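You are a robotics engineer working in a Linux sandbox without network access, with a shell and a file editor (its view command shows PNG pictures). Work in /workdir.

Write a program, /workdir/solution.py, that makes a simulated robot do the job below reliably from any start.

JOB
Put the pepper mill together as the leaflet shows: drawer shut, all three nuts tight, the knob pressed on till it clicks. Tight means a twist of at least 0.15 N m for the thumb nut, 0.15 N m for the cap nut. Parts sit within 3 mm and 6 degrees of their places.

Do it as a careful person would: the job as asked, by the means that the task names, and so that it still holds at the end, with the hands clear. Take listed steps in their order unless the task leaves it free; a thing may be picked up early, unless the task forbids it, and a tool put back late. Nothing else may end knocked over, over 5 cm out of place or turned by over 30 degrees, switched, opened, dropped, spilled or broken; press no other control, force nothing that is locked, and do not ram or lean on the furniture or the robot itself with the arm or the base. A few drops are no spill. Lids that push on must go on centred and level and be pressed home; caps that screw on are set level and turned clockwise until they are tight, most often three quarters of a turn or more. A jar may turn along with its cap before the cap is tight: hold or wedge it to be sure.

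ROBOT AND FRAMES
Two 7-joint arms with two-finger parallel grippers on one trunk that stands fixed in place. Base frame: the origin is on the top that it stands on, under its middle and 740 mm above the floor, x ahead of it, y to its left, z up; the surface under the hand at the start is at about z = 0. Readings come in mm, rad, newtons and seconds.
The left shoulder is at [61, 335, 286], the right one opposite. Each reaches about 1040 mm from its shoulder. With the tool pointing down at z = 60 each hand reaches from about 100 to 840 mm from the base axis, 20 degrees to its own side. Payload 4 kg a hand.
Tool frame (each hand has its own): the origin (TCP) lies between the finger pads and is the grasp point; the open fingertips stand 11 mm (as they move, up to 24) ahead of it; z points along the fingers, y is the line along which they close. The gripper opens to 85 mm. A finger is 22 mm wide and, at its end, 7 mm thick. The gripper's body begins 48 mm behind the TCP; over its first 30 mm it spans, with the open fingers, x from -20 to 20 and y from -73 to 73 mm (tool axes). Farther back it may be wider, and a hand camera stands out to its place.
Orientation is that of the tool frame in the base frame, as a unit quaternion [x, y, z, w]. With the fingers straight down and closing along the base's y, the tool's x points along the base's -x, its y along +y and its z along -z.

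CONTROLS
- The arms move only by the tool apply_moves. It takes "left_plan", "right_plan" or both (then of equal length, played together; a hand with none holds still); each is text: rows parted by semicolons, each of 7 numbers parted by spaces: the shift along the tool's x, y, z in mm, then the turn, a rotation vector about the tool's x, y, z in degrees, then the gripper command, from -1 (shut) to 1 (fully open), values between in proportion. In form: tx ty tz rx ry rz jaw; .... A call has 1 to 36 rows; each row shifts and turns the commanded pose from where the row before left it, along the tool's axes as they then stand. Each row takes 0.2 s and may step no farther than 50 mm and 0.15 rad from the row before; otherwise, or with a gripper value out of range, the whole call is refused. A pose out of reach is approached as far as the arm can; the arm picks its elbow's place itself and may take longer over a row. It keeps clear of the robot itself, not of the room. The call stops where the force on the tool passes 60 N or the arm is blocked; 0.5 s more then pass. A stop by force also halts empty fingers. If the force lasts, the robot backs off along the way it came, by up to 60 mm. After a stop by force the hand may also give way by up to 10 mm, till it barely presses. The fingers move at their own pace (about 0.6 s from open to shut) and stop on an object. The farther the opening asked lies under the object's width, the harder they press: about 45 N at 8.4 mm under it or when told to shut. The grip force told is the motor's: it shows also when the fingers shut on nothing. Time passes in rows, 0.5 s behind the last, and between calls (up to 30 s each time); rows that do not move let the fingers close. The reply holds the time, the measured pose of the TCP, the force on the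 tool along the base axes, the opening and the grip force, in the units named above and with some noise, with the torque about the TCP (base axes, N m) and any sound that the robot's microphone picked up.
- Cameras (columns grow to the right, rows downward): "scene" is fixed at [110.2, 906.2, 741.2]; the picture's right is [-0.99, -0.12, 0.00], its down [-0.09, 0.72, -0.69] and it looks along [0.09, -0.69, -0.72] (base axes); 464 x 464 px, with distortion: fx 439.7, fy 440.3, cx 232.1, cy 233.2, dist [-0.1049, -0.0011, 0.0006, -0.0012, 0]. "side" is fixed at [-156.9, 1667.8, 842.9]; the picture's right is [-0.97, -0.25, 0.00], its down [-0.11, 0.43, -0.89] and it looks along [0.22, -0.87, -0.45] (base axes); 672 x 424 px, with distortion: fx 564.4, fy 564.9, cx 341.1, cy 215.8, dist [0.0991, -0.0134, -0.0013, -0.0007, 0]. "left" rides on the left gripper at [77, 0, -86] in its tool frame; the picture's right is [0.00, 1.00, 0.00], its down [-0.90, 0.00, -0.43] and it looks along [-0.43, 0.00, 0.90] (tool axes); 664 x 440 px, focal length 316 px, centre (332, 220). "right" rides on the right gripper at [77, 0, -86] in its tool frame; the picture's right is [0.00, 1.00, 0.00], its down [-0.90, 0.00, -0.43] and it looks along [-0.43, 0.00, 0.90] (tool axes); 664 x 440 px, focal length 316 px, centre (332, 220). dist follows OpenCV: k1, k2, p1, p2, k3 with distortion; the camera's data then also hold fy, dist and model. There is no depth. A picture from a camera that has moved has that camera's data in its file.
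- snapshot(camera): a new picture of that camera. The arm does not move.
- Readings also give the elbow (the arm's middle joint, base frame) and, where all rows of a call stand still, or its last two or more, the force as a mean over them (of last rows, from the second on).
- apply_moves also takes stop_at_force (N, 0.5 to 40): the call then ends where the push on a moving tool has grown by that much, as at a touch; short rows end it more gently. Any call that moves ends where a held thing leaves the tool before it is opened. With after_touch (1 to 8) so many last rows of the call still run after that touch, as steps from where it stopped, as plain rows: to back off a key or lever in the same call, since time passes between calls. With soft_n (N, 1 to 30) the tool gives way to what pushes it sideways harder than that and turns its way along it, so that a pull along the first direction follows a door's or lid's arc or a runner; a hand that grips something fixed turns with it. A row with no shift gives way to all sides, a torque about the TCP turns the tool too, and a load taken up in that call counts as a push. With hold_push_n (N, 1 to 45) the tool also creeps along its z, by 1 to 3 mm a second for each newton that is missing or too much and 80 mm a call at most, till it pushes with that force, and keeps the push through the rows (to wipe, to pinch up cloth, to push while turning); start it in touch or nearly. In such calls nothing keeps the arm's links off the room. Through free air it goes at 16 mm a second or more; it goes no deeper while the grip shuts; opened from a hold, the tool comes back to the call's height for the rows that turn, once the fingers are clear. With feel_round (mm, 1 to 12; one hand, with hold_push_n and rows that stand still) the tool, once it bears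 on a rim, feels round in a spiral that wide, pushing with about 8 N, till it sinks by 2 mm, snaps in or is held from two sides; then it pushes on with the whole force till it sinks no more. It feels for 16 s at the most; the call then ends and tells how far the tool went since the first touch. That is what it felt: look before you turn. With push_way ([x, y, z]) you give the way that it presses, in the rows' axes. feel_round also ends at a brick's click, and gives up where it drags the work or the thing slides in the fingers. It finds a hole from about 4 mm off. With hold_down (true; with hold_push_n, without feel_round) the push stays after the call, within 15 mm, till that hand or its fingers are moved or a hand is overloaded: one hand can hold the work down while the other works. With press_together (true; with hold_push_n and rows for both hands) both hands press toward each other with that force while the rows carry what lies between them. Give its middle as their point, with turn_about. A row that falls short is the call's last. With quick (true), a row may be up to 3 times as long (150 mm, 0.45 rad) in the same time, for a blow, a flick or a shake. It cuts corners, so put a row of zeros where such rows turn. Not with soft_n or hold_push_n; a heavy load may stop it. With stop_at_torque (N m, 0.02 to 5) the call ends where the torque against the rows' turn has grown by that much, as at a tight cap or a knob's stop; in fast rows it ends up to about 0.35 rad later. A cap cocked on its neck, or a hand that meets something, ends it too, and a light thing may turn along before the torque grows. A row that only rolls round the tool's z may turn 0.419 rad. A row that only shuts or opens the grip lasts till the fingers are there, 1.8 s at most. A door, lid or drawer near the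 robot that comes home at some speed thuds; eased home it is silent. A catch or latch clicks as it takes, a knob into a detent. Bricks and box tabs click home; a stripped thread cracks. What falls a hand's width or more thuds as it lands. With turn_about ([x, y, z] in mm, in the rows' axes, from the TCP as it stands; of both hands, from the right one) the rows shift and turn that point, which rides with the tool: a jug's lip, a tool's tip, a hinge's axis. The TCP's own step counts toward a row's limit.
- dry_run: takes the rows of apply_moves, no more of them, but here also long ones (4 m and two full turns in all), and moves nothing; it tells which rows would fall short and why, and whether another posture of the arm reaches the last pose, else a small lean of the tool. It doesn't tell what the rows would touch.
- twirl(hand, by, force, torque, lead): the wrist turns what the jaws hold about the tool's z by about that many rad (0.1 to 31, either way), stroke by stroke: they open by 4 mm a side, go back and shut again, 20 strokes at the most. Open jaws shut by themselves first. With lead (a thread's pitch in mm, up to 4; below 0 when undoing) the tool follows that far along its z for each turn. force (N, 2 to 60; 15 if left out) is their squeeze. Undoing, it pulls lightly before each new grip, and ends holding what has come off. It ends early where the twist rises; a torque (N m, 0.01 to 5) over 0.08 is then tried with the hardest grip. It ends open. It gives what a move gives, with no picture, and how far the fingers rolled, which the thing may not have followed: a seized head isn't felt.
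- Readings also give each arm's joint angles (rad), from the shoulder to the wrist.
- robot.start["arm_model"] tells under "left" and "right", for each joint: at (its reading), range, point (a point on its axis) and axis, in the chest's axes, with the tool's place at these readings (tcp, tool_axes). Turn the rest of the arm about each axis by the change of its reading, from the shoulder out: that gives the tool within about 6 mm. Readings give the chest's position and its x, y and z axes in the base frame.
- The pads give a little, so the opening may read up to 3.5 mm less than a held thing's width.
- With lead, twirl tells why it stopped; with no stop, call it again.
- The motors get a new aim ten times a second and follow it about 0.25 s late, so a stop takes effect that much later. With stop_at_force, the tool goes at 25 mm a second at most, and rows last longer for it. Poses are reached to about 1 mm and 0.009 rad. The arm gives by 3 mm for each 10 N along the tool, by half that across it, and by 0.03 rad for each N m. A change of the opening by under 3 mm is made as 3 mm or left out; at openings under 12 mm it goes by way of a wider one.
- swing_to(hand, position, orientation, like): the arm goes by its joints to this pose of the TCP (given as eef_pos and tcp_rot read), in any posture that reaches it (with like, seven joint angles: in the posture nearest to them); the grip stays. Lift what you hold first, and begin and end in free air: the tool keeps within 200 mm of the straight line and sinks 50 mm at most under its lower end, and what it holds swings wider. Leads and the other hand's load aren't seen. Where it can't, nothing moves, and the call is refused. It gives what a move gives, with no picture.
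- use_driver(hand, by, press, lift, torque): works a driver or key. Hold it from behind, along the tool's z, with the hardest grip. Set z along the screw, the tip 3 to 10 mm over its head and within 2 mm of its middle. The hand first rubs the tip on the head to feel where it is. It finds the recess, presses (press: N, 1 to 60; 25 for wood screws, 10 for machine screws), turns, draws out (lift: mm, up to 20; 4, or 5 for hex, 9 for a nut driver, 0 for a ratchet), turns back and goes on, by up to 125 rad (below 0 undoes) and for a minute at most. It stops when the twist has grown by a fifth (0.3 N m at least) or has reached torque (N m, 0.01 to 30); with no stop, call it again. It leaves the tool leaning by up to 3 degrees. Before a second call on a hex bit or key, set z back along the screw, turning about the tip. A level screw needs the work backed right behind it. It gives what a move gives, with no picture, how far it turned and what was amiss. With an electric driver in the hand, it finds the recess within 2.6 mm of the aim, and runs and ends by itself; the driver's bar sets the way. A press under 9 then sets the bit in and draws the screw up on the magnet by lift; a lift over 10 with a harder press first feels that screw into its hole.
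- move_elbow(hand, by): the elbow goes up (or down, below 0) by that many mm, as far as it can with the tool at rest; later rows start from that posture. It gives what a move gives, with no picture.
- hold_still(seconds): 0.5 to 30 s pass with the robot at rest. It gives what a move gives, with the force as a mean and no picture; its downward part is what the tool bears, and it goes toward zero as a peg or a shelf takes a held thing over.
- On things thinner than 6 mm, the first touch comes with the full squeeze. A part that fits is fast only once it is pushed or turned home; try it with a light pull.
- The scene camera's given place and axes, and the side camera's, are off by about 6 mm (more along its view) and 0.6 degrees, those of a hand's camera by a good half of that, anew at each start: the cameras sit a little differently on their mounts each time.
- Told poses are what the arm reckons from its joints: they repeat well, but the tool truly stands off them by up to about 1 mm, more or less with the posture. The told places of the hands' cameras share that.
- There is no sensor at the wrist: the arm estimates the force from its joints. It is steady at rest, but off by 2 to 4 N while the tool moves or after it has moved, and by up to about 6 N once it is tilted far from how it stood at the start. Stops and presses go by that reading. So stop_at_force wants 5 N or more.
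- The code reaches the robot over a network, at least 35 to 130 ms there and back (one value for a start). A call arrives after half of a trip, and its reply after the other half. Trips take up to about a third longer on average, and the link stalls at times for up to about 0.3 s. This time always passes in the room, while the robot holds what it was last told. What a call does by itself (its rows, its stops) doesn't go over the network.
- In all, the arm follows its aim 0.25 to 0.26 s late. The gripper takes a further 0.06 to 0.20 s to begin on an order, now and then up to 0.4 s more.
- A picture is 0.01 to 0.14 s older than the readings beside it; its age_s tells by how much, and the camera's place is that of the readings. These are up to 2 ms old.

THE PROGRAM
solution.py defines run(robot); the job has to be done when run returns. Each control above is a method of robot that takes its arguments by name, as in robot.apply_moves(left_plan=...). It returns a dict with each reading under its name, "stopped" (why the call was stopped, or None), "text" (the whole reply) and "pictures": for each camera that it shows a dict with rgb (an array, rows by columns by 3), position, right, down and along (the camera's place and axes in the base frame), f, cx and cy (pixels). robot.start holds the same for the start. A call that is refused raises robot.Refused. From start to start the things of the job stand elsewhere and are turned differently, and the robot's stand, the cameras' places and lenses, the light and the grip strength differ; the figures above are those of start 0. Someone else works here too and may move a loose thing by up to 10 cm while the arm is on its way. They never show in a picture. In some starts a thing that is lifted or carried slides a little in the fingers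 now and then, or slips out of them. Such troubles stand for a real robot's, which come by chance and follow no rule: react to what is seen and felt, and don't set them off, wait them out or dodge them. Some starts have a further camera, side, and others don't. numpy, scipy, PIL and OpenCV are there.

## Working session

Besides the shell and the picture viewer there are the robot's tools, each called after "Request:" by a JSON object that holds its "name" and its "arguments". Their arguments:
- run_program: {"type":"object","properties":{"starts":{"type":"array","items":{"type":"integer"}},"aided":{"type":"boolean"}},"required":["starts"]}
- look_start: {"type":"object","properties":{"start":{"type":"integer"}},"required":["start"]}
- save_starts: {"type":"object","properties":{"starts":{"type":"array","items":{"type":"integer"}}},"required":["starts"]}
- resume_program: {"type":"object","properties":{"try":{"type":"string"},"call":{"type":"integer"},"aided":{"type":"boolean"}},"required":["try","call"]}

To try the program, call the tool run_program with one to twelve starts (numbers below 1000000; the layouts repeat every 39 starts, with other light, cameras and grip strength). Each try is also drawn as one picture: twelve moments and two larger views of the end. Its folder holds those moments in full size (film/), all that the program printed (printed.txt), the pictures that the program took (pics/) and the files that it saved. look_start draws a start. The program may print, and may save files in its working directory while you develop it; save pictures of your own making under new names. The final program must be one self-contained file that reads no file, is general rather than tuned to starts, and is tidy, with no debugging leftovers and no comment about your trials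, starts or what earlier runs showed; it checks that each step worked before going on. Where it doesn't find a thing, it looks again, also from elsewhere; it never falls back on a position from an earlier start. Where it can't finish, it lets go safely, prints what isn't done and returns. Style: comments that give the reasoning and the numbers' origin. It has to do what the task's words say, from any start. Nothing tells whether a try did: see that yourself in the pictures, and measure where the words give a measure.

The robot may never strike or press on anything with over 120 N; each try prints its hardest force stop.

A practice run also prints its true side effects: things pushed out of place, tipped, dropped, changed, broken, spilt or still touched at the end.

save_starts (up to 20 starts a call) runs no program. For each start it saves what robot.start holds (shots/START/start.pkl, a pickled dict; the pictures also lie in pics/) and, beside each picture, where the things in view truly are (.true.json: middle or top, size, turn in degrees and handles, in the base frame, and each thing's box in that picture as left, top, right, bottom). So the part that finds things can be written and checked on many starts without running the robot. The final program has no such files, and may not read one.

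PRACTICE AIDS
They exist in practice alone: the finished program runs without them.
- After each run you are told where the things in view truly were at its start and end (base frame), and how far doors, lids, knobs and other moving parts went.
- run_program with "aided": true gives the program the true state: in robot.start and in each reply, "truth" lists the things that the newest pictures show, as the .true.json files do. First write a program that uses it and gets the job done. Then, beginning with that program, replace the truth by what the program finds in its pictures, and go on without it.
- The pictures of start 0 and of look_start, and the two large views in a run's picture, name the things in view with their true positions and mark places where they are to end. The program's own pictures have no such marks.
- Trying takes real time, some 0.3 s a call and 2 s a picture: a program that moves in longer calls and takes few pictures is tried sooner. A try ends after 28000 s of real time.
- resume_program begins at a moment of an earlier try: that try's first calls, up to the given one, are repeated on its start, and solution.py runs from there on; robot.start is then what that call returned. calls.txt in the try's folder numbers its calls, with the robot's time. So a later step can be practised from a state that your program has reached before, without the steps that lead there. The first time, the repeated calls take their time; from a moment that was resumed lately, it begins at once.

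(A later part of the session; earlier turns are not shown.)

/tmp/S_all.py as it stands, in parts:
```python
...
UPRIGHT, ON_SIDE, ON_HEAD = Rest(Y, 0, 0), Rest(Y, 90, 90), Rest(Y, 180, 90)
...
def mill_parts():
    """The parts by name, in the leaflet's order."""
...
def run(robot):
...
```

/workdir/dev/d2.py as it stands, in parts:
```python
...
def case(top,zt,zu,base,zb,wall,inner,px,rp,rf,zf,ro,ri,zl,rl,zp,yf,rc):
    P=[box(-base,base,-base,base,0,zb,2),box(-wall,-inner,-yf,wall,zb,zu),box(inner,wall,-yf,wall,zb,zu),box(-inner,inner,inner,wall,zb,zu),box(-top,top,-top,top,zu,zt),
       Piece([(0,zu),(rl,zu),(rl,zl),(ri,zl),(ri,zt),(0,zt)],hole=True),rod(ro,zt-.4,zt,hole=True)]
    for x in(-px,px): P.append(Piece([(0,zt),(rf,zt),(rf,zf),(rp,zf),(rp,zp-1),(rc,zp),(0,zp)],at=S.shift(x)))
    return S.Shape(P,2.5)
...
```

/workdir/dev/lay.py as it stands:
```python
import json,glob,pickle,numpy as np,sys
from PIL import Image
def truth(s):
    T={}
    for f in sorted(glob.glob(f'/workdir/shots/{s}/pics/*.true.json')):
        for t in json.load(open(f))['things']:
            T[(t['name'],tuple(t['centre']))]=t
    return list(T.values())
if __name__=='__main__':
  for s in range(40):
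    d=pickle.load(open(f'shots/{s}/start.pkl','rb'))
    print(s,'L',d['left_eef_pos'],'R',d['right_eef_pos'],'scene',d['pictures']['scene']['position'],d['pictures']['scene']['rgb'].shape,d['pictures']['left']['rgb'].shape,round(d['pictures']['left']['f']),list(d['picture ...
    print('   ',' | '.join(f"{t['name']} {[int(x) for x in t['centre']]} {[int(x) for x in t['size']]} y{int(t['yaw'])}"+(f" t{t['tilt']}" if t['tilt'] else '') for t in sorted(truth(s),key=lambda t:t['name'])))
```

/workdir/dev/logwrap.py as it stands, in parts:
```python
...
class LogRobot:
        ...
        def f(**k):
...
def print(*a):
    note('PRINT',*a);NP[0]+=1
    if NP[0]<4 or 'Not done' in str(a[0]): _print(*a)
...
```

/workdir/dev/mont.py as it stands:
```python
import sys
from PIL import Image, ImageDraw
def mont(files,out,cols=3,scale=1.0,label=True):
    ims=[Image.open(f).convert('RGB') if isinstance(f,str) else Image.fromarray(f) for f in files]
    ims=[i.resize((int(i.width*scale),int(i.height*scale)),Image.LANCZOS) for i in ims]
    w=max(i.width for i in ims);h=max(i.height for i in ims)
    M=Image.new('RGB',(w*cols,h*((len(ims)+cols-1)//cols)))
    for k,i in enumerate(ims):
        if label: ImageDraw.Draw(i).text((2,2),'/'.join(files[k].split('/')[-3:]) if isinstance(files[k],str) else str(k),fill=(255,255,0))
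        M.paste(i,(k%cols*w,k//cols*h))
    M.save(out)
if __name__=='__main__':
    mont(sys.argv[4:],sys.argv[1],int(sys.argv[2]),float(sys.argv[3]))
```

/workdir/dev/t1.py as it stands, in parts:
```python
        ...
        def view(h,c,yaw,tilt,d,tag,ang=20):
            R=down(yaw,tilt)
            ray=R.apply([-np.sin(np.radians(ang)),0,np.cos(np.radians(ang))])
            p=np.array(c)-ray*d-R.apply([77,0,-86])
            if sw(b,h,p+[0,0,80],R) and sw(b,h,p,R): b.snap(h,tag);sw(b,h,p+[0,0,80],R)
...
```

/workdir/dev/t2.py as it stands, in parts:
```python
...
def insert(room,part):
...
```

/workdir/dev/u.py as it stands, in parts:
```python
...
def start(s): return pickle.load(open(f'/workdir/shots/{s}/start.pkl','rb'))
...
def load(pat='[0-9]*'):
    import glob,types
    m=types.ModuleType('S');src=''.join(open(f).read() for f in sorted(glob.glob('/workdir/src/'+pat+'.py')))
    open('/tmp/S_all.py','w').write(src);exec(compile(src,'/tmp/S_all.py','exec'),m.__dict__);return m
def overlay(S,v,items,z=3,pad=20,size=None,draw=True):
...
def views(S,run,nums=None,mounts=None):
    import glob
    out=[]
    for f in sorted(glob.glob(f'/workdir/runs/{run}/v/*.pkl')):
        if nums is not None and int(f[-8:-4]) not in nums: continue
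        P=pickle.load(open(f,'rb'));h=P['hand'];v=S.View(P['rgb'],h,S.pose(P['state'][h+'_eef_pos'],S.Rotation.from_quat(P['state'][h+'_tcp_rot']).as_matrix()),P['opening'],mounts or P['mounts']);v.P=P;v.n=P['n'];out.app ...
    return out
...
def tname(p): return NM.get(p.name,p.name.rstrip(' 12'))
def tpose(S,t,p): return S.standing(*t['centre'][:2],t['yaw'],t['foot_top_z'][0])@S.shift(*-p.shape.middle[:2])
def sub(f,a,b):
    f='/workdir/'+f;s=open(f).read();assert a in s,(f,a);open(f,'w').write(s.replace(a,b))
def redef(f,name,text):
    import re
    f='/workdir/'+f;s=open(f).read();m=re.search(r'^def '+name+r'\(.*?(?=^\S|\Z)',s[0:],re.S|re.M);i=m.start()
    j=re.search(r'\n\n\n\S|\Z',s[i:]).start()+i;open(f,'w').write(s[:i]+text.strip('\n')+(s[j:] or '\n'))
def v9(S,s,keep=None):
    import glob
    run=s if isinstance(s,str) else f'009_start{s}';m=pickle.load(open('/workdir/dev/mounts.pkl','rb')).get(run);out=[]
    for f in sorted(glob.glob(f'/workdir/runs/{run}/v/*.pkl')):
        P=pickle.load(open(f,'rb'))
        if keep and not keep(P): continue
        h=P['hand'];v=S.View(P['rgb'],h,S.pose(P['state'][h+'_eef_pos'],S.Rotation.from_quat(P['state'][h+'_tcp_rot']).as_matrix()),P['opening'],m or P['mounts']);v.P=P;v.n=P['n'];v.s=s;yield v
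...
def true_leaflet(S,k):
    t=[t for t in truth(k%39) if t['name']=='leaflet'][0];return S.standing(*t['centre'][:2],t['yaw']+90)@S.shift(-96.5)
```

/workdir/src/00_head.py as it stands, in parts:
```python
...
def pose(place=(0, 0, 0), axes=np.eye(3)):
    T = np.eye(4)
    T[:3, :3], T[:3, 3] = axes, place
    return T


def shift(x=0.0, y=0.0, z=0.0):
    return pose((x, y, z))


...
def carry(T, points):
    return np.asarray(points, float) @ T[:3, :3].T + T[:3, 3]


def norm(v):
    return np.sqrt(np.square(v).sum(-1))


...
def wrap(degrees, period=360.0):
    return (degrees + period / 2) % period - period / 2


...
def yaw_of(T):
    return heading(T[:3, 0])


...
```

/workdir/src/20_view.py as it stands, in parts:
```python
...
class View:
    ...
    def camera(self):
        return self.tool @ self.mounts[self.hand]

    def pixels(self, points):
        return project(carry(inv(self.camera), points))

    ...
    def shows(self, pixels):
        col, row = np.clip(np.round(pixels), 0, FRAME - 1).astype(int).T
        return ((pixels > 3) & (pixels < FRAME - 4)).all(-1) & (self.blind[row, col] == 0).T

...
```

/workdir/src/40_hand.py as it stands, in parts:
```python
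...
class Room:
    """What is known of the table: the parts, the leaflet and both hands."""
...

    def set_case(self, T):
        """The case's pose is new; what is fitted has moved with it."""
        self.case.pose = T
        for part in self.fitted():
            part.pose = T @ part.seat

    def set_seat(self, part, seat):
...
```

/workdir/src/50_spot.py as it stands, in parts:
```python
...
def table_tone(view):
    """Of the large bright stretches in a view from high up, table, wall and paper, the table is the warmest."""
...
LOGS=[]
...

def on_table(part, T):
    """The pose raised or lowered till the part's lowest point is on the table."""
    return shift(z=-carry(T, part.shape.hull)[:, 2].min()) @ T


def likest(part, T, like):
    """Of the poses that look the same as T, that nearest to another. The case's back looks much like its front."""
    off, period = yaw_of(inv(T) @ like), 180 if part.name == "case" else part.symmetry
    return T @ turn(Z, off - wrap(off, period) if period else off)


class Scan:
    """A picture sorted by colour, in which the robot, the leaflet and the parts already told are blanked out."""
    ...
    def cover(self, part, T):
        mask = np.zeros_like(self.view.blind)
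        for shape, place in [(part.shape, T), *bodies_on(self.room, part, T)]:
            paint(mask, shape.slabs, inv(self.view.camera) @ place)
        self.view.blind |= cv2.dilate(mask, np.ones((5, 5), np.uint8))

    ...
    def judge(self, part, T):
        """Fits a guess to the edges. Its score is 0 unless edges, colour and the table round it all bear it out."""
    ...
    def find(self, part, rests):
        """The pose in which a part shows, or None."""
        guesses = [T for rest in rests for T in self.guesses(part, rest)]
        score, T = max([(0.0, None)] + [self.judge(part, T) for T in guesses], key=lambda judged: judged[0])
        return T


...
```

```bash
cd /workdir && cat dev/u.py dev/logwrap.py dev/t5.py dev/fake.py dev/fakeall.sh dev/replay.py dev/show.py dev/sec.sh; ls runs | head -80; du -sh runs; df -h .
```

```text
import pickle,numpy as np,cv2,sys
sys.path.insert(0,'/workdir/dev')
from mont import mont
from lay import truth
np.set_printoptions(suppress=True,precision=2,linewidth=170)
def start(s): return pickle.load(open(f'/workdir/shots/{s}/start.pkl','rb'))
def proj(P,X):
    v=np.asarray(X,float)-P['position'];z=v@P['along'];x=v@P['right']/z;y=v@P['down']/z
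    if 'dist' in P:
        k=P['dist'];r=x*x+y*y;g=1+k[0]*r+k[1]*r*r;x,y=x*g,y*g
    return np.stack([P['cx']+P['f']*x,P['cy']+P.get('fy',P['f'])*y],-1)
def ray(P,u,v):
    x,y=(u-P['cx'])/P['f'],(v-P['cy'])/P['f']
    if 'dist' in P:
        x0,y0=x,y
        for i in range(5):
            r=x*x+y*y;g=1+P['dist'][0]*r+P['dist'][1]*r*r;x,y=x0/g,y0/g
    d=P['along']+x*P['right']+y*P['down'];return d/np.linalg.norm(d)
def tri(obs):
    A=np.zeros((3,3));b=np.zeros(3)
    for P,u,v in obs:
        d=ray(P,u,v);M=np.eye(3)-np.outer(d,d);A+=M;b+=M@P['position']
    return np.linalg.solve(A,b)
def load(pat='[0-9]*'):
    import glob,types
    m=types.ModuleType('S');src=''.join(open(f).read() for f in sorted(glob.glob('/workdir/src/'+pat+'.py')))
    open('/tmp/S_all.py','w').write(src);exec(compile(src,'/tmp/S_all.py','exec'),m.__dict__);return m
def overlay(S,v,items,z=3,pad=20,size=None,draw=True):
    pts=[v.pixels(S.carry(T,S.Outline(sh,T,v).points)) for sh,T in items];A=np.concatenate(pts+[np.clip(v.pixels(S.carry(items[0][1],items[0][0].middle))[None],10,[650,430])])
    lo=np.maximum(A.min(0)-pad,0).astype(int);hi=np.minimum(A.max(0)+pad,[664,440]).astype(int)
    if size: z=size/(hi-lo).max()
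    im=cv2.resize(v.rgb[lo[1]:hi[1],lo[0]:hi[0]],None,fx=z,fy=z,interpolation=cv2.INTER_CUBIC)
    im=(255*(im/255.)**.7).astype(np.uint8)
    if draw:
      for p in A[:-1]: cv2.circle(im,tuple((((p-lo+.5)*z-.5)*16).astype(int)),12,(0,255,0),-1,cv2.LINE_AA,4)
    return im
def views(S,run,nums=None,mounts=None):
    import glob
    out=[]
    for f in sorted(glob.glob(f'/workdir/runs/{run}/v/*.pkl')):
        if nums is not None and int(f[-8:-4]) not in nums: continue
        P=pickle.load(open(f,'rb'));h=P['hand'];v=S.View(P['rgb'],h,S.pose(P['state'][h+'_eef_pos'],S.Rotation.from_quat(P['state'][h+'_tcp_rot']).as_matrix()),P['opening'],mounts or P['mounts']);v.P=P;v.n=P['n'];out.append(v)
    return out
def six(T):
    from scipy.spatial.transform import Rotation
    return np.r_[T[:3,3],np.degrees(Rotation.from_matrix(T[:3,:3]).as_euler('xyz'))]
NM={'case':'mill case','drawer':'mill drawer','shaft':'burr shaft','bridge':'bridge bar','spacer':'spacer sleeve','knob':'wooden knob'}
def tname(p): return NM.get(p.name,p.name.rstrip(' 12'))
def tpose(S,t,p): return S.standing(*t['centre'][:2],t['yaw'],t['foot_top_z'][0])@S.shift(*-p.shape.middle[:2])
def sub(f,a,b):
    f='/workdir/'+f;s=open(f).read();assert a in s,(f,a);open(f,'w').write(s.replace(a,b))
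def redef(f,name,text):
    import re
    f='/workdir/'+f;s=open(f).read();m=re.search(r'^def '+name+r'\(.*?(?=^\S|\Z)',s[0:],re.S|re.M);i=m.start()
    j=re.search(r'\n\n\n\S|\Z',s[i:]).start()+i;open(f,'w').write(s[:i]+text.strip('\n')+(s[j:] or '\n'))
def v9(S,s,keep=None):
    import glob
    run=s if isinstance(s,str) else f'009_start{s}';m=pickle.load(open('/workdir/dev/mounts.pkl','rb')).get(run);out=[]
    for f in sorted(glob.glob(f'/workdir/runs/{run}/v/*.pkl')):
        P=pickle.load(open(f,'rb'))
        if keep and not keep(P): continue
        h=P['hand'];v=S.View(P['rgb'],h,S.pose(P['state'][h+'_eef_pos'],S.Rotation.from_quat(P['state'][h+'_tcp_rot']).as_matrix()),P['opening'],m or P['mounts']);v.P=P;v.n=P['n'];v.s=s;yield v
def shotviews(S,k):
    st=start(k);out=[];m={h:S.MOUNT.copy() for h in S.HANDS}
    for h in S.HANDS:
        v=S.View(st['pictures'][h]['rgb'],h,S.pose(st[h+'_eef_pos'],S.Rotation.from_quat(st[h+'_tcp_rot']).as_matrix()),st[h+'_width'],m);v.P=dict(truth=truth(k),state=st,loads={},stack=[],hand=h);v.n=0;v.s=k;out.append(v)
    return out
def true_leaflet(S,k):
    t=[t for t in truth(k%39) if t['name']=='leaflet'][0];return S.standing(*t['centre'][:2],t['yaw']+90)@S.shift(-96.5)

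import pickle, time, os, traceback
class LogRobot:
    def __init__(s, robot):
        s.r=robot; s.start=dict(robot.start); s.Refused=robot.Refused; s.n=0; s.f=open('log.txt','w',buffering=1); s.pics=[]; s.room=None
        if 'arm_model' not in s.start: s.start['arm_model']=pickle.load(open('/workdir/shots/0/start.pkl','rb'))['arm_model']
        s.st=s.start; s.truth=s.start.get('truth'); s.t0=time.time(); os.makedirs('v',exist_ok=True)
    def note(s,*a): s.f.write('   # '+' '.join(str(np.round(x,2).tolist()) if isinstance(x,(np.ndarray,float,np.floating)) else str(x) for x in a)+'\n')
    def __getattr__(s,name):
        def f(**k):
            try: r=getattr(s.r,name)(**k)
            except s.Refused as e: s.note('REFUSED',name,e); raise
            s.n+=1
            if r.get('truth'): s.truth=r['truth']
            if name=='snapshot':
                h=k['camera'];P=dict(r['pictures'][h]);P.update(hand=h,truth=r.get('truth'),opening=s.st.get(h+'_width'),n=s.n,state={a:b for a,b in s.st.items() if a not in('pictures','text','truth','arm_model')})
                if s.room:
                    P['mounts']={a:b.copy() for a,b in s.room.mounts.items()};P['leaflet']=s.room.leaflet
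                    P['parts']={p.name:(p.pose,p.found,p.seat) for p in s.room.parts.values()};P['stack']=[f.name for f in traceback.extract_stack()[:-2] if f.name in globals()][2:];P['target']=target();P['loads']={x.name:(x.load.name,x.held) for x in s.room.hands if x.load}
                pickle.dump(P,open('v/%04d.pkl'%s.n,'wb'));s.f.write('%d snap %s\n'%(s.n,h));return r
            s.st=r;h=k.get('hand') or ('left' if 'left_plan' in k else 'right')
            ex=[l for l in r['text'].split('\n') if not l.startswith(('time_s','left_','right_','chest','left joints','right joints','hardest','stops so'))]
            o={a:(round(b,2) if isinstance(b,float) else b) for a,b in k.items() if a not in('hand','left_plan','right_plan','position','orientation','like')}
            R=Rotation.from_quat(r[h+'_tcp_rot']).as_matrix();q=r[h+'_joint angles']
            s.f.write('%d %.0fs %s %s %s%s yaw%.1f tilt%.1f F%s Tz%.2f w%.1f q3=%.2f q7=%.2f %s\n'%(s.n,r['time_s'],name[:5],h[0],o or '',r[h+'_eef_pos'],np.degrees(np.arctan2(R[1,0],R[0,0])),np.degrees(np.arccos(min(1,-R[2,2]))),r[h+'_ft_force'],r[h+'_wrist_torque'][2],r[h+'_width'],q[2],q[6],' | '.join(ex) and '!! '+' | '.join(ex)))
            return r
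        return f
LOG=[None]
def note(*a):
    if LOG[0]: LOG[0].note(*a)
def six(T): return np.r_[T[:3,3],np.degrees(Rotation.from_matrix(T[:3,:3]).as_euler('xyz'))]
def true_pose(t,part): return standing(*t['centre'][:2],t['yaw'],t['foot_top_z'][0])@shift(*-part.shape.middle[:2])
NM={'case':'mill case','drawer':'mill drawer','shaft':'burr shaft','bridge':'bridge bar','spacer':'spacer sleeve','knob':'wooden knob'}
def truth_of(part,near=None):
    c=[t for t in LOG[0].truth or [] if t['name']==NM.get(part.name,part.name.rstrip(' 12'))]
    near=part.pose if near is None else near
    return min(c,key=lambda t:0 if near is None else norm(np.array(t['centre'])-carry(near,part.shape.middle))) if c else None
def off_truth(part,T):
    t=truth_of(part,T)
    return (np.round(carry(T,part.shape.middle)-t['centre'],1),t['tilt']) if t else (np.zeros(3),None)
def target():
    import sys;f=sys._getframe()
    while f:
        for k in('part','nut'):
            if isinstance(f.f_locals.get(k),Part): return f.f_locals[k].name
        f=f.f_back
_Room,_run,_print,_attempt=Room,run,print,attempt
def Room(r): r.room=_Room(r);return r.room
NP=[0]
def print(*a):
    note('PRINT',*a);NP[0]+=1
    if NP[0]<4 or 'Not done' in str(a[0]): _print(*a)
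def attempt(room,step,*a,**k): note('=====',step.__name__,*[getattr(x,'name',x) for x in a]);return _attempt(room,step,*a,**k)
def main(L): _run(L)
def run(robot):
    LOG[0]=L=LogRobot(robot)
    try: main(L)
    except Exception: L.note(traceback.format_exc());print(traceback.format_exc()[-300:])
    L.note('real',time.time()-L.t0,'cpu',time.process_time())
def find_leaflet(room,views):
    t=[t for t in room.robot.start['truth'] if t['name']=='leaflet'][0];return standing(*t['centre'][:2],t['yaw']+90)@shift(-96.5)
NS=[0]
def spot(room,view,parts):
    NS[0]+=1
    for p in parts:
        if p.name=='knob' and NS[0]<10:
            t=truth_of(p)
            if t: p.later=t
            continue
        c=[t for t in LOG[0].truth if t['name']==NM.get(p.name,p.name.rstrip(' 12'))]
        if p.name=='knob' and NS[0]==10: p.pose,p.found=true_pose(p.later,p),True;continue
        twin=[q for q in room.parts.values() if q is not p and q.shape is p.shape and q.found]
        c=[t for t in c if t['tilt']<5 and t['foot_top_z'][0]<3 and not any(norm(q.pose[:2,3]-t['centre'][:2])<10 for q in twin)]
        if p.found and any(norm(true_pose(t,p)[:3,3]-p.pose[:3,3])<6 for t in c): continue
        for t in c:
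            if view.shows(view.pixels(np.array([t['centre']])))[0]:
                if p.pose is not None: note('SPOT',p.name,p.found,six(true_pose(t,p)),'was',six(p.pose))
                p.pose,p.found=true_pose(t,p),True
                if p is room.case: room.set_case(p.pose)
                break
SH=[]
_fit=fit
def fit(*a,**k):
    r=_fit(*a,**k);SH.append(round(r[1],2));return r
_sl,_sc,_sd,_sf,_fm=sight_loose,sight_case,sight_load,sight_fitted,fit_mount
def fit_mount(sh,T,views,r):
    T,s=_fm(sh,T,views,r);note('calib',six(inv(MOUNT)@views[0].mounts[views[0].hand]),six(T),np.array(s));return T,s
def sight_loose(room,view,part):
    SH.clear()
    try: _sl(room,view,part)
    finally: note('loose',part.name,SH[:1],*off_truth(part,part.pose))
def sight_case(room,view):
    SH.clear();T=room.case.pose
    try: _sc(room,view)
    except Trouble:
        if norm(off_truth(room.case,T)[0])>5: raise
        note('OVERRULE case');room.case.found=True;room.set_case(T)
    s=room.parts['shaft'].seat;note('case',SH,'moved',six(inv(T)@room.case.pose)[[0,1,5]],off_truth(room.case,room.case.pose)[0],'' if s is None else s[:2,3])
def sight_load(hand,view):
    SH.clear();H=hand.held;ok=_sd(hand,view);d,tilt=off_truth(hand.load,view.tool@H)
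    note('load',hand.load.name,ok,SH[0],max(SH[1:]),six(hand.held)[:3]-six(H)[:3],six(inv(H)@hand.held)[3:],'before',d,tilt,'after',off_truth(hand.load,view.tool@hand.held)[0])
    if not ok and norm(d)<1.8 and (tilt or 0)<3: note('OVERRULE load');hand.held=H;return True
    return ok
def sight_fitted(room,view,part,*a):
    SH.clear();r=_sf(room,view,part,*a);d,tilt=off_truth(part,part.pose)
    note('fitted',part.name,SH,None if r is None else six(inv(part.seat)@r),'true off',-d,tilt)
    if (r is None or not a and(norm((inv(part.seat)@r)[:3,3])>3 or lean(r)>8)) and norm(d)<3.2 and (tilt or 0)<7: note('OVERRULE fitted');return shift(z=-d[2])@part.seat
    return r
def main(L):
    global TIGHT
    c=[t for t in L.truth if t['name']=='mill case'][0];TIGHT=(.25,.35,.5,.8)[int(c['centre'][0]+c['centre'][1])%4];note('TIGHT',TIGHT)
    _run(L)
# kinematic stand-in for the robot with a toy world, to catch plain errors before a real try
import sys,os,pickle,time,traceback,numpy as np
sys.path.insert(0,'/workdir/dev')
from u import *
S=load();
NM={'case':'mill case','drawer':'mill drawer','shaft':'burr shaft','bridge':'bridge bar','spacer':'spacer sleeve','knob':'wooden knob'}
class Fake:
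    class Refused(Exception): pass
    def __init__(s,k,events=()):
        s.start=start(k);s.st=dict(s.start);s.st['stopped']=None;s.tr=truth(k);s.log=[];s.n=0;s.events=list(events);s.rng=np.random.default_rng(k)
        s.arm={h:S.Arm(s.start['arm_model'][h],np.array(s.start['chest position'])) for h in S.HANDS}
        s.room=S.Room(s);s.W={};s.hold={h:None for h in S.HANDS};s.snaps=0;s.worst=(99,)
        for p in s.room.parts.values():
            t=[t for t in s.tr if t['name']==NM.get(p.name,p.name.rstrip(' 12'))][p.name.endswith('2')]
            s.W[p]=S.standing(*t['centre'][:2],t['yaw'])@S.shift(*-p.shape.middle[:2])
        t=[t for t in s.tr if t['name']=='leaflet'][0];s.leaflet=S.standing(*t['centre'][:2],t['yaw']+90)@S.shift(-96.5)
        s.Tt={h:S.pose(s.st[h+'_eef_pos'],S.Rotation.from_quat(s.st[h+'_tcp_rot']).as_matrix()) for h in S.HANDS}
    def set(s,h,T,dt,q=None):
        s.st=dict(s.st);s.Tt[h]=T;s.st[h+'_eef_pos']=T[:3,3].round(1).tolist();s.st[h+'_tcp_rot']=S.Rotation.from_matrix(T[:3,:3]).as_quat()
        if q is None:
            q=np.array(s.st[h+'_joint angles'],float)
            for i in range(3):
                P,A,N=(c[0] for c in s.arm[h].chain(q[None]));J=np.c_[np.cross(A,N[:3,3]-P),300*A].T
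                q=q+np.linalg.pinv(J)@np.r_[T[:3,3]-N[:3,3],300*S.Rotation.from_matrix(T[:3,:3]@N[:3,:3].T).as_rotvec()]
        s.st[h+'_joint angles']=q;s.st['time_s']+=dt;s.st['text']='';s.st['stopped']=None
        c,r=s.arm[h].balls(np.array(q)[None],S.gripper_balls(s.st[h+'_width']));g=(S.from_leaflet(c,s.leaflet)-r).min()
        if g<s.worst[0]: s.worst=(round(g),s.n)
        if s.hold[h]: s.W[s.hold[h][0]]=T@s.hold[h][1]
        return s.st
    def swing_to(s,hand,position,orientation,like):
        s.n+=1
        s.set(hand,S.pose(position,S.Rotation.from_quat(orientation).as_matrix()),.8+2.9*np.abs(np.array(like)-s.st[hand+'_joint angles']).max(),like)
        for e in s.events[:]:
            if e(s,hand): s.events.remove(e)
        return s.st
    def apply_moves(s,**k):
        s.n+=1;h='left' if 'left_plan' in k else 'right';T=s.Tt[h];rows=[np.array(r.split(),float) for r in k[h+'_plan'].split(';')];s.st['time_s']+=.65
        for r in rows:
            assert S.norm(r[:3])<=50 and S.norm(r[3:6])<=8.6
            T=T@S.nudge(np.r_[r[:3],np.radians(r[3:6])]);s.set(h,T,.2)
            if s.hold[h] and 'stop_at_force' in k and r[2]>.5:
                p=s.hold[h][0];rel=S.inv(s.W[s.room.case])@s.W[p];z=p.goal[2,3]+6*('nut' in p.name) if S.norm(rel[:2,3])<72 and p.name!='case' else S.on_table(p,s.W[p])[2,3]
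                if s.W[p][2,3]<=z: T=S.shift(z=z-s.W[p][2,3])@T;s.set(h,T,0);s.st['stopped']='force';break
        w=(r[6]+1)*42.5
        if s.hold[h] and w>s.st[h+'_width']+1:
            p=s.hold[h][0];s.hold[h]=None
            if S.carry(s.W[p],p.shape.hull)[:,2].min()<4 and 10<S.lean(s.W[p])<80 and not any(abs(r.tipped-S.lean(s.W[p]))<3 for r in p.rests): s.W[p]=S.standing(*s.W[p][:2,3],S.yaw_of(s.W[p]))
        if s.hold[h]: return s.st
        if w<s.st[h+'_width']-1 and (w<1 or abs(w-18)<.1):
            c=S.carry(T,(0,0,17));best=min(((S.norm(S.carry(s.W[p],o.point)-c)+(0 if o.across is None else 20-20*abs(T[:3,1]@s.W[p][:3,:3]@o.across)),o.width,p) for p in s.W for o in p.holds),key=lambda x:x[0])
            sh=s.room.parts['shaft']
            if S.norm(S.carry(s.W[sh],(0,0,80))-c)<3 and s.room.parts['crank'].seat is None:
                a=np.radians(S.yaw_of(T)-S.yaw_of(s.W[sh]));best=(0,7*(abs(np.cos(a))+abs(np.sin(a))),sh)
            if best[0]<14: w=best[1];s.hold[h]=(best[2],S.inv(T)@s.W[best[2]]);s.log.append(best[2].name[:4]+h[0].upper()+(str(round(180-S.lean(T))) if S.lean(T)<175 else ''))
        s.st['time_s']+=.4*(abs(w-s.st[h+'_width'])>1);s.st[h+'_width']=w;return s.st
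    def twirl(s,hand,by,**k):
        s.n+=1;p=min((p for p in s.W if 'nut' in p.name),key=lambda p:S.norm(s.W[p][:3,3]-s.Tt[hand][:3,3]))
        left=s.W[p][2,3]-p.goal[2,3];d=min(by/6.283,2.2,left);s.W[p]=S.shift(z=-d)@s.W[p];s.set(hand,S.shift(z=-d)@s.Tt[hand],27*d+5)
        s.st['stopped']='the twist at the wrist rose to the torque asked for' if d==left else None;s.st['fingers rolled']=d*6.283;s.st[hand+'_width']=33;return s.st
    def hold_still(s,seconds): return s.st
    def snapshot(s,camera):
        s.snaps+=1;return dict(pictures={camera:dict(rgb=np.zeros((44,66,3),np.uint8))})
F=[None]
def fit(shape,T,views,freedom,reaches=None,others=(),only=None,axes=None):
    f=F[0];p=min((p for p in f.W if p.shape is shape),key=lambda p:S.norm(f.W[p][:3,3]-T[:3,3]));W=f.W[p]
    if p.symmetry==0: W=W@S.turn(S.Z,S.yaw_of(S.inv(W)@T))
    if p.symmetry==180 and abs(S.yaw_of(S.inv(W)@T))>90: W=W@S.turn(S.Z,180)
    return (W,.9) if S.norm(W[:3,3]-T[:3,3])<12 and abs(S.yaw_of(S.inv(W)@T))<12 else (T,.1)
def spot(room,view,parts):
    f=F[0]
    for p in parts:
        c=S.carry(f.W[p],p.shape.middle)[None];e=view.camera[:3,3]
        if view.shows(view.pixels(c))[0] and S.norm(c-e)[0]<620 and room.from_furniture(np.linspace(c[0],e,20)[1:]).min()>0 and (not p.found or S.norm(p.pose[:3,3]-f.W[p][:3,3])>5): p.pose,p.found=f.W[p],True
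S.fit=fit;S.spot=spot;S.find_leaflet=lambda room,views:F[0].leaflet;S.fit_mount=lambda sh,T,v,r:(F[0].W[F[0].room.case],[1]*4)
def go(k,events=()):
    F[0]=f=Fake(k,events);t0=time.process_time();S.print=lambda *a:f.log.append('['+' '.join(map(str,a))+']')
    R=S.Room;S.Room=lambda r:f.room
    try: S.run(f)
    except Exception: traceback.print_exc()
    S.Room=R;C=f.W[f.room.case]
    err=max(S.norm((S.inv(C@p.goal)@f.W[p])[:3,3]) for p in f.W)
    print(k,'err %.1f'%err,'t%d'%f.st['time_s'],'calls',f.n,'snaps',f.snaps,'cpu %d'%(time.process_time()-t0),'wall',f.worst,' '.join(f.log)[:700],flush=True);return f
if __name__=='__main__':
    for k in sys.argv[1:]: go(int(k))
export OMP_NUM_THREADS=1 OPENBLAS_NUM_THREADS=1
F=${1:-dev/fake.py}
python $F $(seq 0 19) > /tmp/fa.txt 2>&1 & python $F $(seq 20 38) > /tmp/fb.txt 2>&1; wait
cat /tmp/fa.txt /tmp/fb.txt | python -c "
import sys,re
for l in sys.stdin:
    l=re.sub(r'(\[[^\]]*\] )\1+',r'\1x ',l.rstrip());l=re.sub(r'(shaf. ){2,}','sq ',l);l=re.sub(r'calls \d+ ','',l);print(l[:260])"
# put the fake into the state of a logged snapshot
import sys; sys.path.insert(0,'/workdir/dev')
from fake import *
def restore(run,n):
    k=int(run.split('start')[1])%39;F[0]=f=Fake(k);P=pickle.load(open(f'/workdir/runs/{run}/v/{n:04d}.pkl','rb'))
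    f.st=dict(P['state']);f.st['stopped']=None;room=f.room;room.readings=f.st;room.leaflet=P['leaflet']
    for h in room.hands: h.aim=f.Tt[h.name]=h.tool;h.asked=h.opening
    for nm,(T,found,seat) in P['parts'].items():
        p=room.parts[nm];p.pose,p.found,p.seat=T,found,seat
        if T is not None: f.W[p]=T
    return f,room
def gaps(room,h,a,b):
    Q=np.linspace(a,b,30);c,r=h.arm.balls(Q,S.gripper_balls(h.opening));o=room.other(h)
    G=[S.from_mast(c)-r,S.from_balls(c,*o.arm.balls(o.joints[None],o.carried()))-r,o.from_column(c)-r,(h.from_column(c)-r)[:,9:]]
    P=h.arm.chain(Q)[2][:,:3,3];dev=S.from_rod(P,P[0],P[-1],0).max()
    return [(round(g.min()),)+tuple(int(x) for x in np.unravel_index(g.argmin(),g.shape)) for g in G],round(dev),round(min(P[0,2],P[-1,2])-P[:,2].min())
if __name__=='__main__':
  for run,n,step,a in (('009_start4',557,S.stack,'spacer'),('009_start27',237,S.stack,'ring burr')):
    f,room=restore(run,n);sw=f.swing_to
    def swing(hand,position,orientation,like):
        h=room.hands[hand=='right'];print(hand,np.round(position),gaps(room,h,h.joints,np.array(like)));return sw(hand,position,orientation,like)
    f.swing_to=swing
    try: step(room,a)
    except S.Trouble as e: print(e)
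    print()
import sys; sys.path.insert(0,'/workdir/dev')
from u import *
S=load()
ims=[]
for a in sys.argv[1:]:
    run,ns=a.split(':'); r,s=run.split('/')
    for v in views(S,f'{int(r):03d}_start{s}',[int(n) for n in ns.split(',')]):
        im=v.rgb.copy();cv2.putText(im,f'{s}:{v.n}',(5,20),0,.6,(255,0,0),2);ims.append(im)
mont(ims,'/workdir/pics/show.png',2 if len(ims)<5 else 3)
#!/bin/bash
# sec.sh run/start from to
r=$(printf "%03d" ${1%/*}); awk -v a="$2" -v b="$3" '$0~a{p=1} p&&$0~b{exit} p' /workdir/runs/${r}_start${1#*/}/log.txt | sed "s/{'stop_at_force': \([0-9]*\)}/F\1 /; s/stopped in row \([0-9]*\) ([a-z ]*): the force on the tool changed.*/STOP \1/; s/, / /g; s/ q3=[-0-9.]* q7=[-0-9.]*//" | cut -c1-${W:-190}
003_start0
004_start23
004_start29
005_start23
005_start29
005_start38
005_start6
006_start14
006_start18
006_start25
007_start14
007_start18
007_start25
008_start25
009_start0
009_start1
009_start12
009_start19
009_start27
009_start31
009_start4
009_start8
2.1G	runs
Filesystem      Size  Used Avail Use% Mounted on
/dev/vda        252G  3.7G   78G   5% /
```

```bash
cd /workdir && cat > /tmp/e.py <<'EOF'
import sys; sys.path.insert(0,'/workdir/dev')
from u import *
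redef('src/50_spot.py','spot','''
def spot(room, view):
    """Notes where the loose parts show in a picture; returns them. One that doesn't show may just be hidden."""
    scan, eye, shown = Scan(room, view), view.camera[:3, 3], []
    loose = [p for p in room.parts.values() if p.seat is None and all(hand.load is not p for hand in room.hands)]

    def note(part, T):
        far = norm(eye - T[:3, 3])
        if not part.found or far < part.seen_from + 30 or norm((T - part.pose)[:3, 3]) > 12:
            room.set_pose(part, T if part.pose is None else likest(part, T, part.pose))
            part.found, part.seen_from = True, far
        scan.cover(part, T)
        shown.append(part)

    # Large parts go first, and those still in their places before the others: what they cover can't be mistaken.
    loose.sort(key=lambda p: (-p.shape.radius, p.found))
    for part in loose:
        score, T = scan.judge(part, part.pose) if part.found else (0, None)
        if score:
            note(part, T)
    for part in [p for p in loose if p not in shown]:
        T = scan.find(part, [UPRIGHT, *part.rests] if part.fallen else [UPRIGHT])
        # Nobody moves a thing by more than 100 mm: a sighting farther off counts only if it is the closer one.
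        if T is not None and (not part.found or norm((T - part.pose)[:3, 3]) < 130
                              or norm(eye - T[:3, 3]) < part.seen_from):
            note(part, T)
        elif part.found:
            scan.cover(part, part.pose)
    return shown
''')
sub('src/40_hand.py','''    def set_case(self, T):
        """The case's pose is new; what is fitted has moved with it."""
        self.case.pose = T
        for part in self.fitted():
            part.pose = T @ part.seat
''','''    def set_pose(self, part, T):
        """A part's pose is new. If it is the case, what is fitted has moved with it."""
        part.pose = T
        for fitted in self.fitted():
            fitted.pose = self.case.pose @ fitted.seat
''')
sub('src/60_find.py','room.set_case(T)','room.set_pose(case, T)')
sub('src/70_handle.py','''def on_table(part, T):
    """The pose raised or lowered till the part's lowest point is on the table."""
    return shift(z=-carry(T, part.shape.hull)[:, 2].min()) @ T


''','')
EOF
python /tmp/e.py
cat > dev/s1.py <<'EOF'
# spot() on single pictures with nothing known: hits, misses, false ones
import sys,time,glob; sys.path.insert(0,'/workdir/dev')
from u import *
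S=load()
class R: pass
def mkroom(v,k,tables):
    r=R();r.start=start(k%39);room=S.Room(r);room.readings=v.P['state'];room.leaflet=true_leaflet(S,k);room.tables=tables;return room
def reset(room,v):
    room.readings=v.P['state'];P=v.P.get('parts',{})
    for p in room.parts.values(): p.pose=None;p.found=False;p.seat=None;p.seen_from=np.inf
    if any(x[2] is not None for x in P.values()):
        for p in room.parts.values():
            if P[p.name][2] is not None or p is room.case: p.pose,p.found,p.seat=P[p.name]
    for h in room.hands:
        l=v.P['loads'].get(h.name);h.load,h.held=(room.parts[l[0]],l[1]) if l else (None,None)
def err(p,T,v):
    c=[t for t in v.P['truth'] or [] if t['name']==tname(p)]
    if not c: return 999,0,None
    t=min(c,key=lambda t:S.norm(S.carry(T,p.shape.middle)-t['centre']))
    return S.norm(S.carry(T,p.shape.middle)-t['centre']),(S.wrap(S.yaw_of(T)-t['yaw'],180 if p.name=='case' else p.symmetry) if p.symmetry else 0),t
def evaluate(run):
    k=int(run.split('start')[1]);tables={};room=None;out=[]
    for v in v9(S,run,lambda P:P['stack'][-2] in('first_look','search','take','put_down','calibrate','sight_front') or P['n']%3==0):
        if v.hand not in tables: tables[v.hand]=S.table_tone(v)
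        room=room or mkroom(v,k,tables);reset(room,v);S.LOGS.clear();t0=time.process_time()
        shown=S.spot(room,v);dt=time.process_time()-t0;eye=v.camera[:3,3];hit=[]
        for p in shown:
            d,a,t=err(p,p.pose,v);ok=d<6+S.norm(eye-p.pose[:3,3])/60 and abs(a)<8;hit.append(t if ok else None)
            out.append(dict(run=run,n=v.n,name=p.name,kind='hit' if ok else 'false',T=p.pose,d=d,a=a,far=S.norm(eye-p.pose[:3,3]),m=min((l for l in S.LOGS if l[0]==p.name),key=lambda l:S.norm((l[1]-p.pose)[:3,3]))[2:],dt=dt))
        sc=S.Scan(room,v)
        for p in room.parts.values():
            if p.name=='thumb nut 2': continue
            for t in v.P['truth'] or []:
                if t['name']==tname(p) and not any(t is h for h in hit) and t['tilt']<5 and t['foot_top_z'][0]<2:
                    T=tpose(S,t,p);vis=sc.view.shows(v.pixels(S.carry(T,p.shape.sparse))).mean()
                    if vis>.85:
                        S.LOGS.clear();sc.judge(p,T)
                        out.append(dict(run=run,n=v.n,name=p.name,kind='miss',T=T,far=S.norm(eye-T[:3,3]),m=S.LOGS[0][2:] if S.LOGS else (0,)*5,target=v.P.get('target'),stack=v.P['stack'][-2]))
    return out
if __name__=='__main__':
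    from multiprocessing import Pool
    cv2.setNumThreads(1)
    runs=sorted(f.split('/')[-1] for a in sys.argv[1:] for f in glob.glob(f'/workdir/runs/{a}'))
    O=sum(Pool(2).map(evaluate,runs,1),[]);pickle.dump(O,open('/tmp/s1.pkl','wb'))
    for nm in S.mill_parts():
        o=[x for x in O if x['name']==nm];print('%-12s'%nm,*['%s %3d'%(k,sum(x['kind']==k for x in o)) for k in('hit','miss','false')],np.percentile([x['m'][:3] for x in o if x['kind']=='hit'] or [[0]*3],[10,50],axis=0).ravel())
    print('dt',np.percentile([x['dt'] for x in O if 'dt' in x],[50,100]))
EOF
export OMP_NUM_THREADS=1 OPENBLAS_NUM_THREADS=1; time python dev/s1.py '009*' 2>&1 | tail -20
```

```text
case         hit 225 miss   8 false   5 [0.81 0.66 0.88 0.89 0.74 0.93]
drawer       hit  44 miss  14 false   4 [0.63 0.87 0.93 0.77 0.97 0.99]
ring burr    hit  43 miss  10 false   0 [0.72 0.48 0.89 0.83 0.59 0.97]
shaft        hit  59 miss   4 false   1 [0.63 0.57 0.98 0.84 0.87 1.  ]
hopper       hit  30 miss   3 false   0 [0.65 0.55 0.79 0.84 0.66 0.87]
bridge       hit  66 miss   1 false   2 [0.78 0.83 0.98 0.93 0.92 1.  ]
thumb nut 1  hit 113 miss  10 false   1 [0.9  0.88 0.73 0.97 0.94 0.86]
thumb nut 2  hit  74 miss   0 false   3 [0.7  0.69 0.59 0.89 0.9  0.85]
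spacer       hit  79 miss   8 false   0 [0.89 0.67 0.61 0.96 0.76 0.81]
crank        hit  97 miss   4 false  12 [0.82 0.84 0.92 0.94 0.87 0.97]
cap nut      hit 168 miss   0 false  13 [1.   0.85 1.   1.   0.91 1.  ]
knob         hit 171 miss   1 false   1 [0.86 0.78 0.82 0.99 0.94 0.96]
dt [0.42 1.44]
real	2m10.328s
user	4m2.994s
sys	0m11.547s
```

```bash
cd /workdir && cat dev/mont.py; cat > dev/s2.py <<'EOF'
# pictures of s1's errors: s2.py kind [name] [every]
import sys; sys.path.insert(0,'/workdir/dev')
from u import *
S=load();O=pickle.load(open('/tmp/s1.pkl','rb'));parts=S.mill_parts()
o=[x for x in O if x['kind']==sys.argv[1] and (len(sys.argv)<3 or sys.argv[2] in x['name'] or sys.argv[2]=='-')];o.sort(key=lambda x:x['name']);o=o[::int(sys.argv[3]) if len(sys.argv)>3 else 1][:48];ims=[]
for x in o:
    m=pickle.load(open('/workdir/dev/mounts.pkl','rb')).get(x['run']);v=views(S,x['run'],[x['n']],m)[0]
    im=overlay(S,v,[(parts[x['name']].shape,x['T'])],size=170,pad=15);c=np.zeros((200,172,3),np.uint8);c[30:30+im.shape[0],:im.shape[1]]=im[:170,:172]
    cv2.putText(c,'%s %s:%d %d'%(x['name'][:5],x['run'].split('start')[1],x['n'],x['far']),(0,11),0,.42,(255,255,0),1);cv2.putText(c,' '.join('%d'%(100*a) for a in x['m'][:4])+(' d%d a%d'%(x['d'],x['a']) if 'd' in x else ''),(0,25),0,.38,(255,255,0),1);ims.append(c)
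mont(ims,'/workdir/pics/s2.png',8)
EOF
python dev/s2.py false
```

```text
import sys
from PIL import Image, ImageDraw
def mont(files,out,cols=3,scale=1.0,label=True):
    ims=[Image.open(f).convert('RGB') if isinstance(f,str) else Image.fromarray(f) for f in files]
    ims=[i.resize((int(i.width*scale),int(i.height*scale)),Image.LANCZOS) for i in ims]
    w=max(i.width for i in ims);h=max(i.height for i in ims)
    M=Image.new('RGB',(w*cols,h*((len(ims)+cols-1)//cols)))
    for k,i in enumerate(ims):
        if label: ImageDraw.Draw(i).text((2,2),'/'.join(files[k].split('/')[-3:]) if isinstance(files[k],str) else str(k),fill=(255,255,0))
        M.paste(i,(k%cols*w,k//cols*h))
    M.save(out)
if __name__=='__main__':
    mont(sys.argv[4:],sys.argv[1],int(sys.argv[2]),float(sys.argv[3]))
```

View /workdir/pics/s2.png

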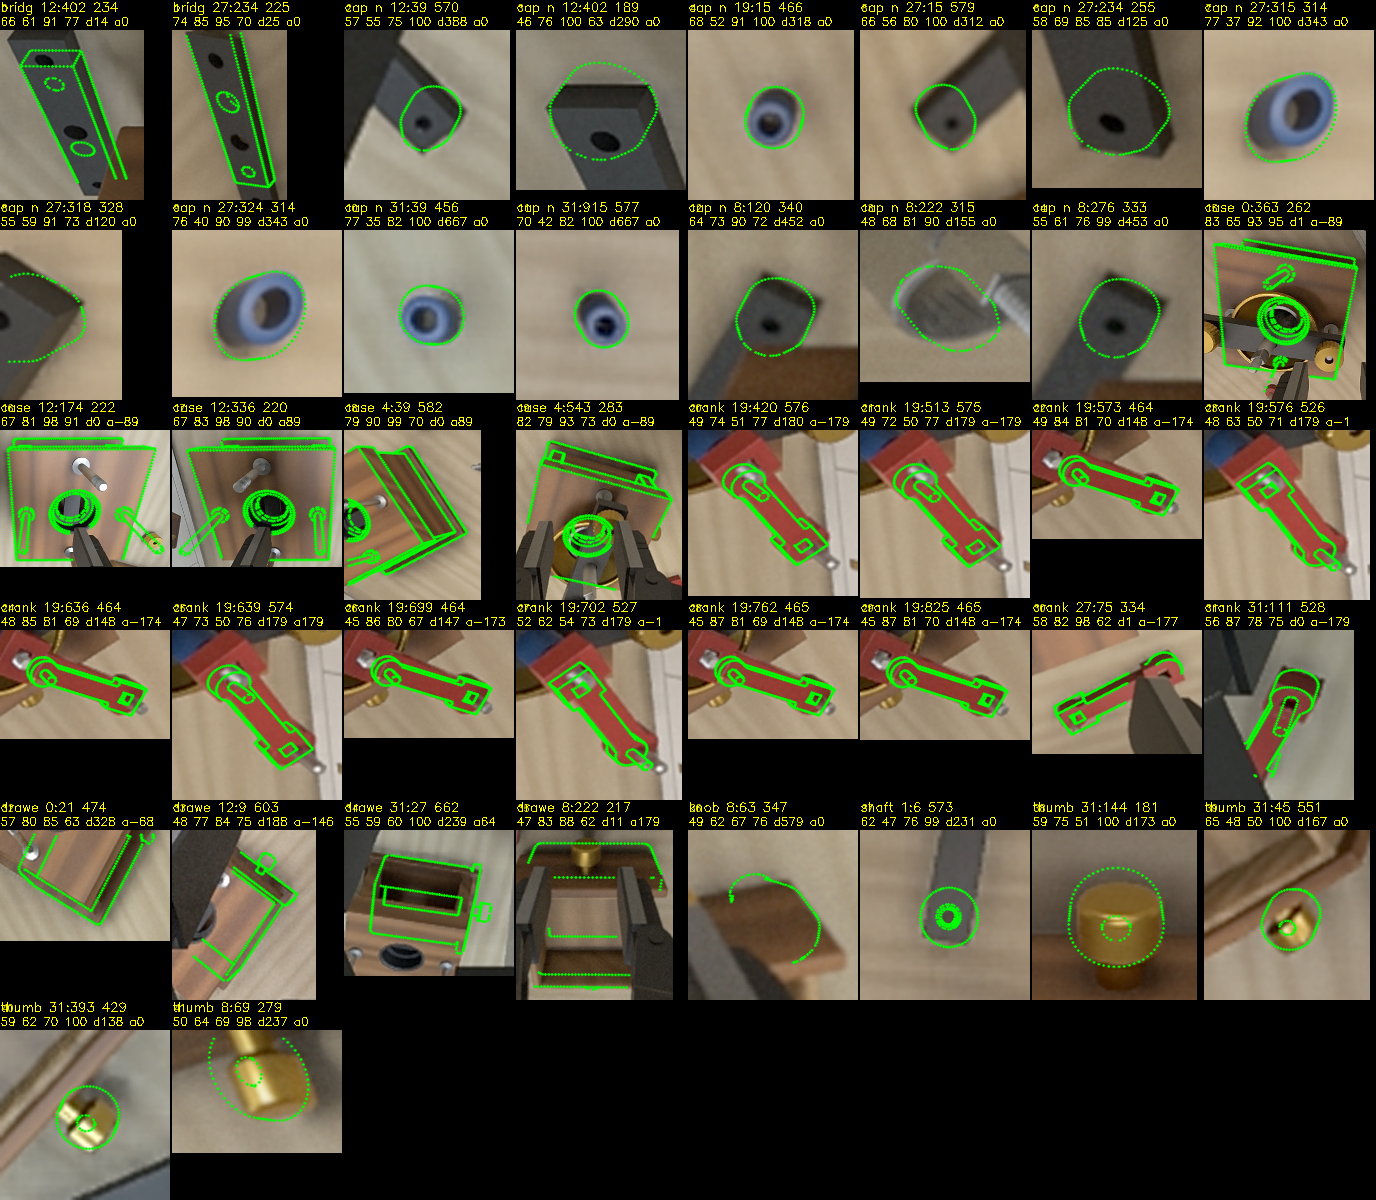

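```bash
cd /workdir && sed -i "s#mont(ims,'/workdir/pics/s2.png',8)#mont(ims,'/workdir/pics/s2.png',8,label=False)#" dev/s2.py && python dev/s2.py miss
```

```text
(no output)
```

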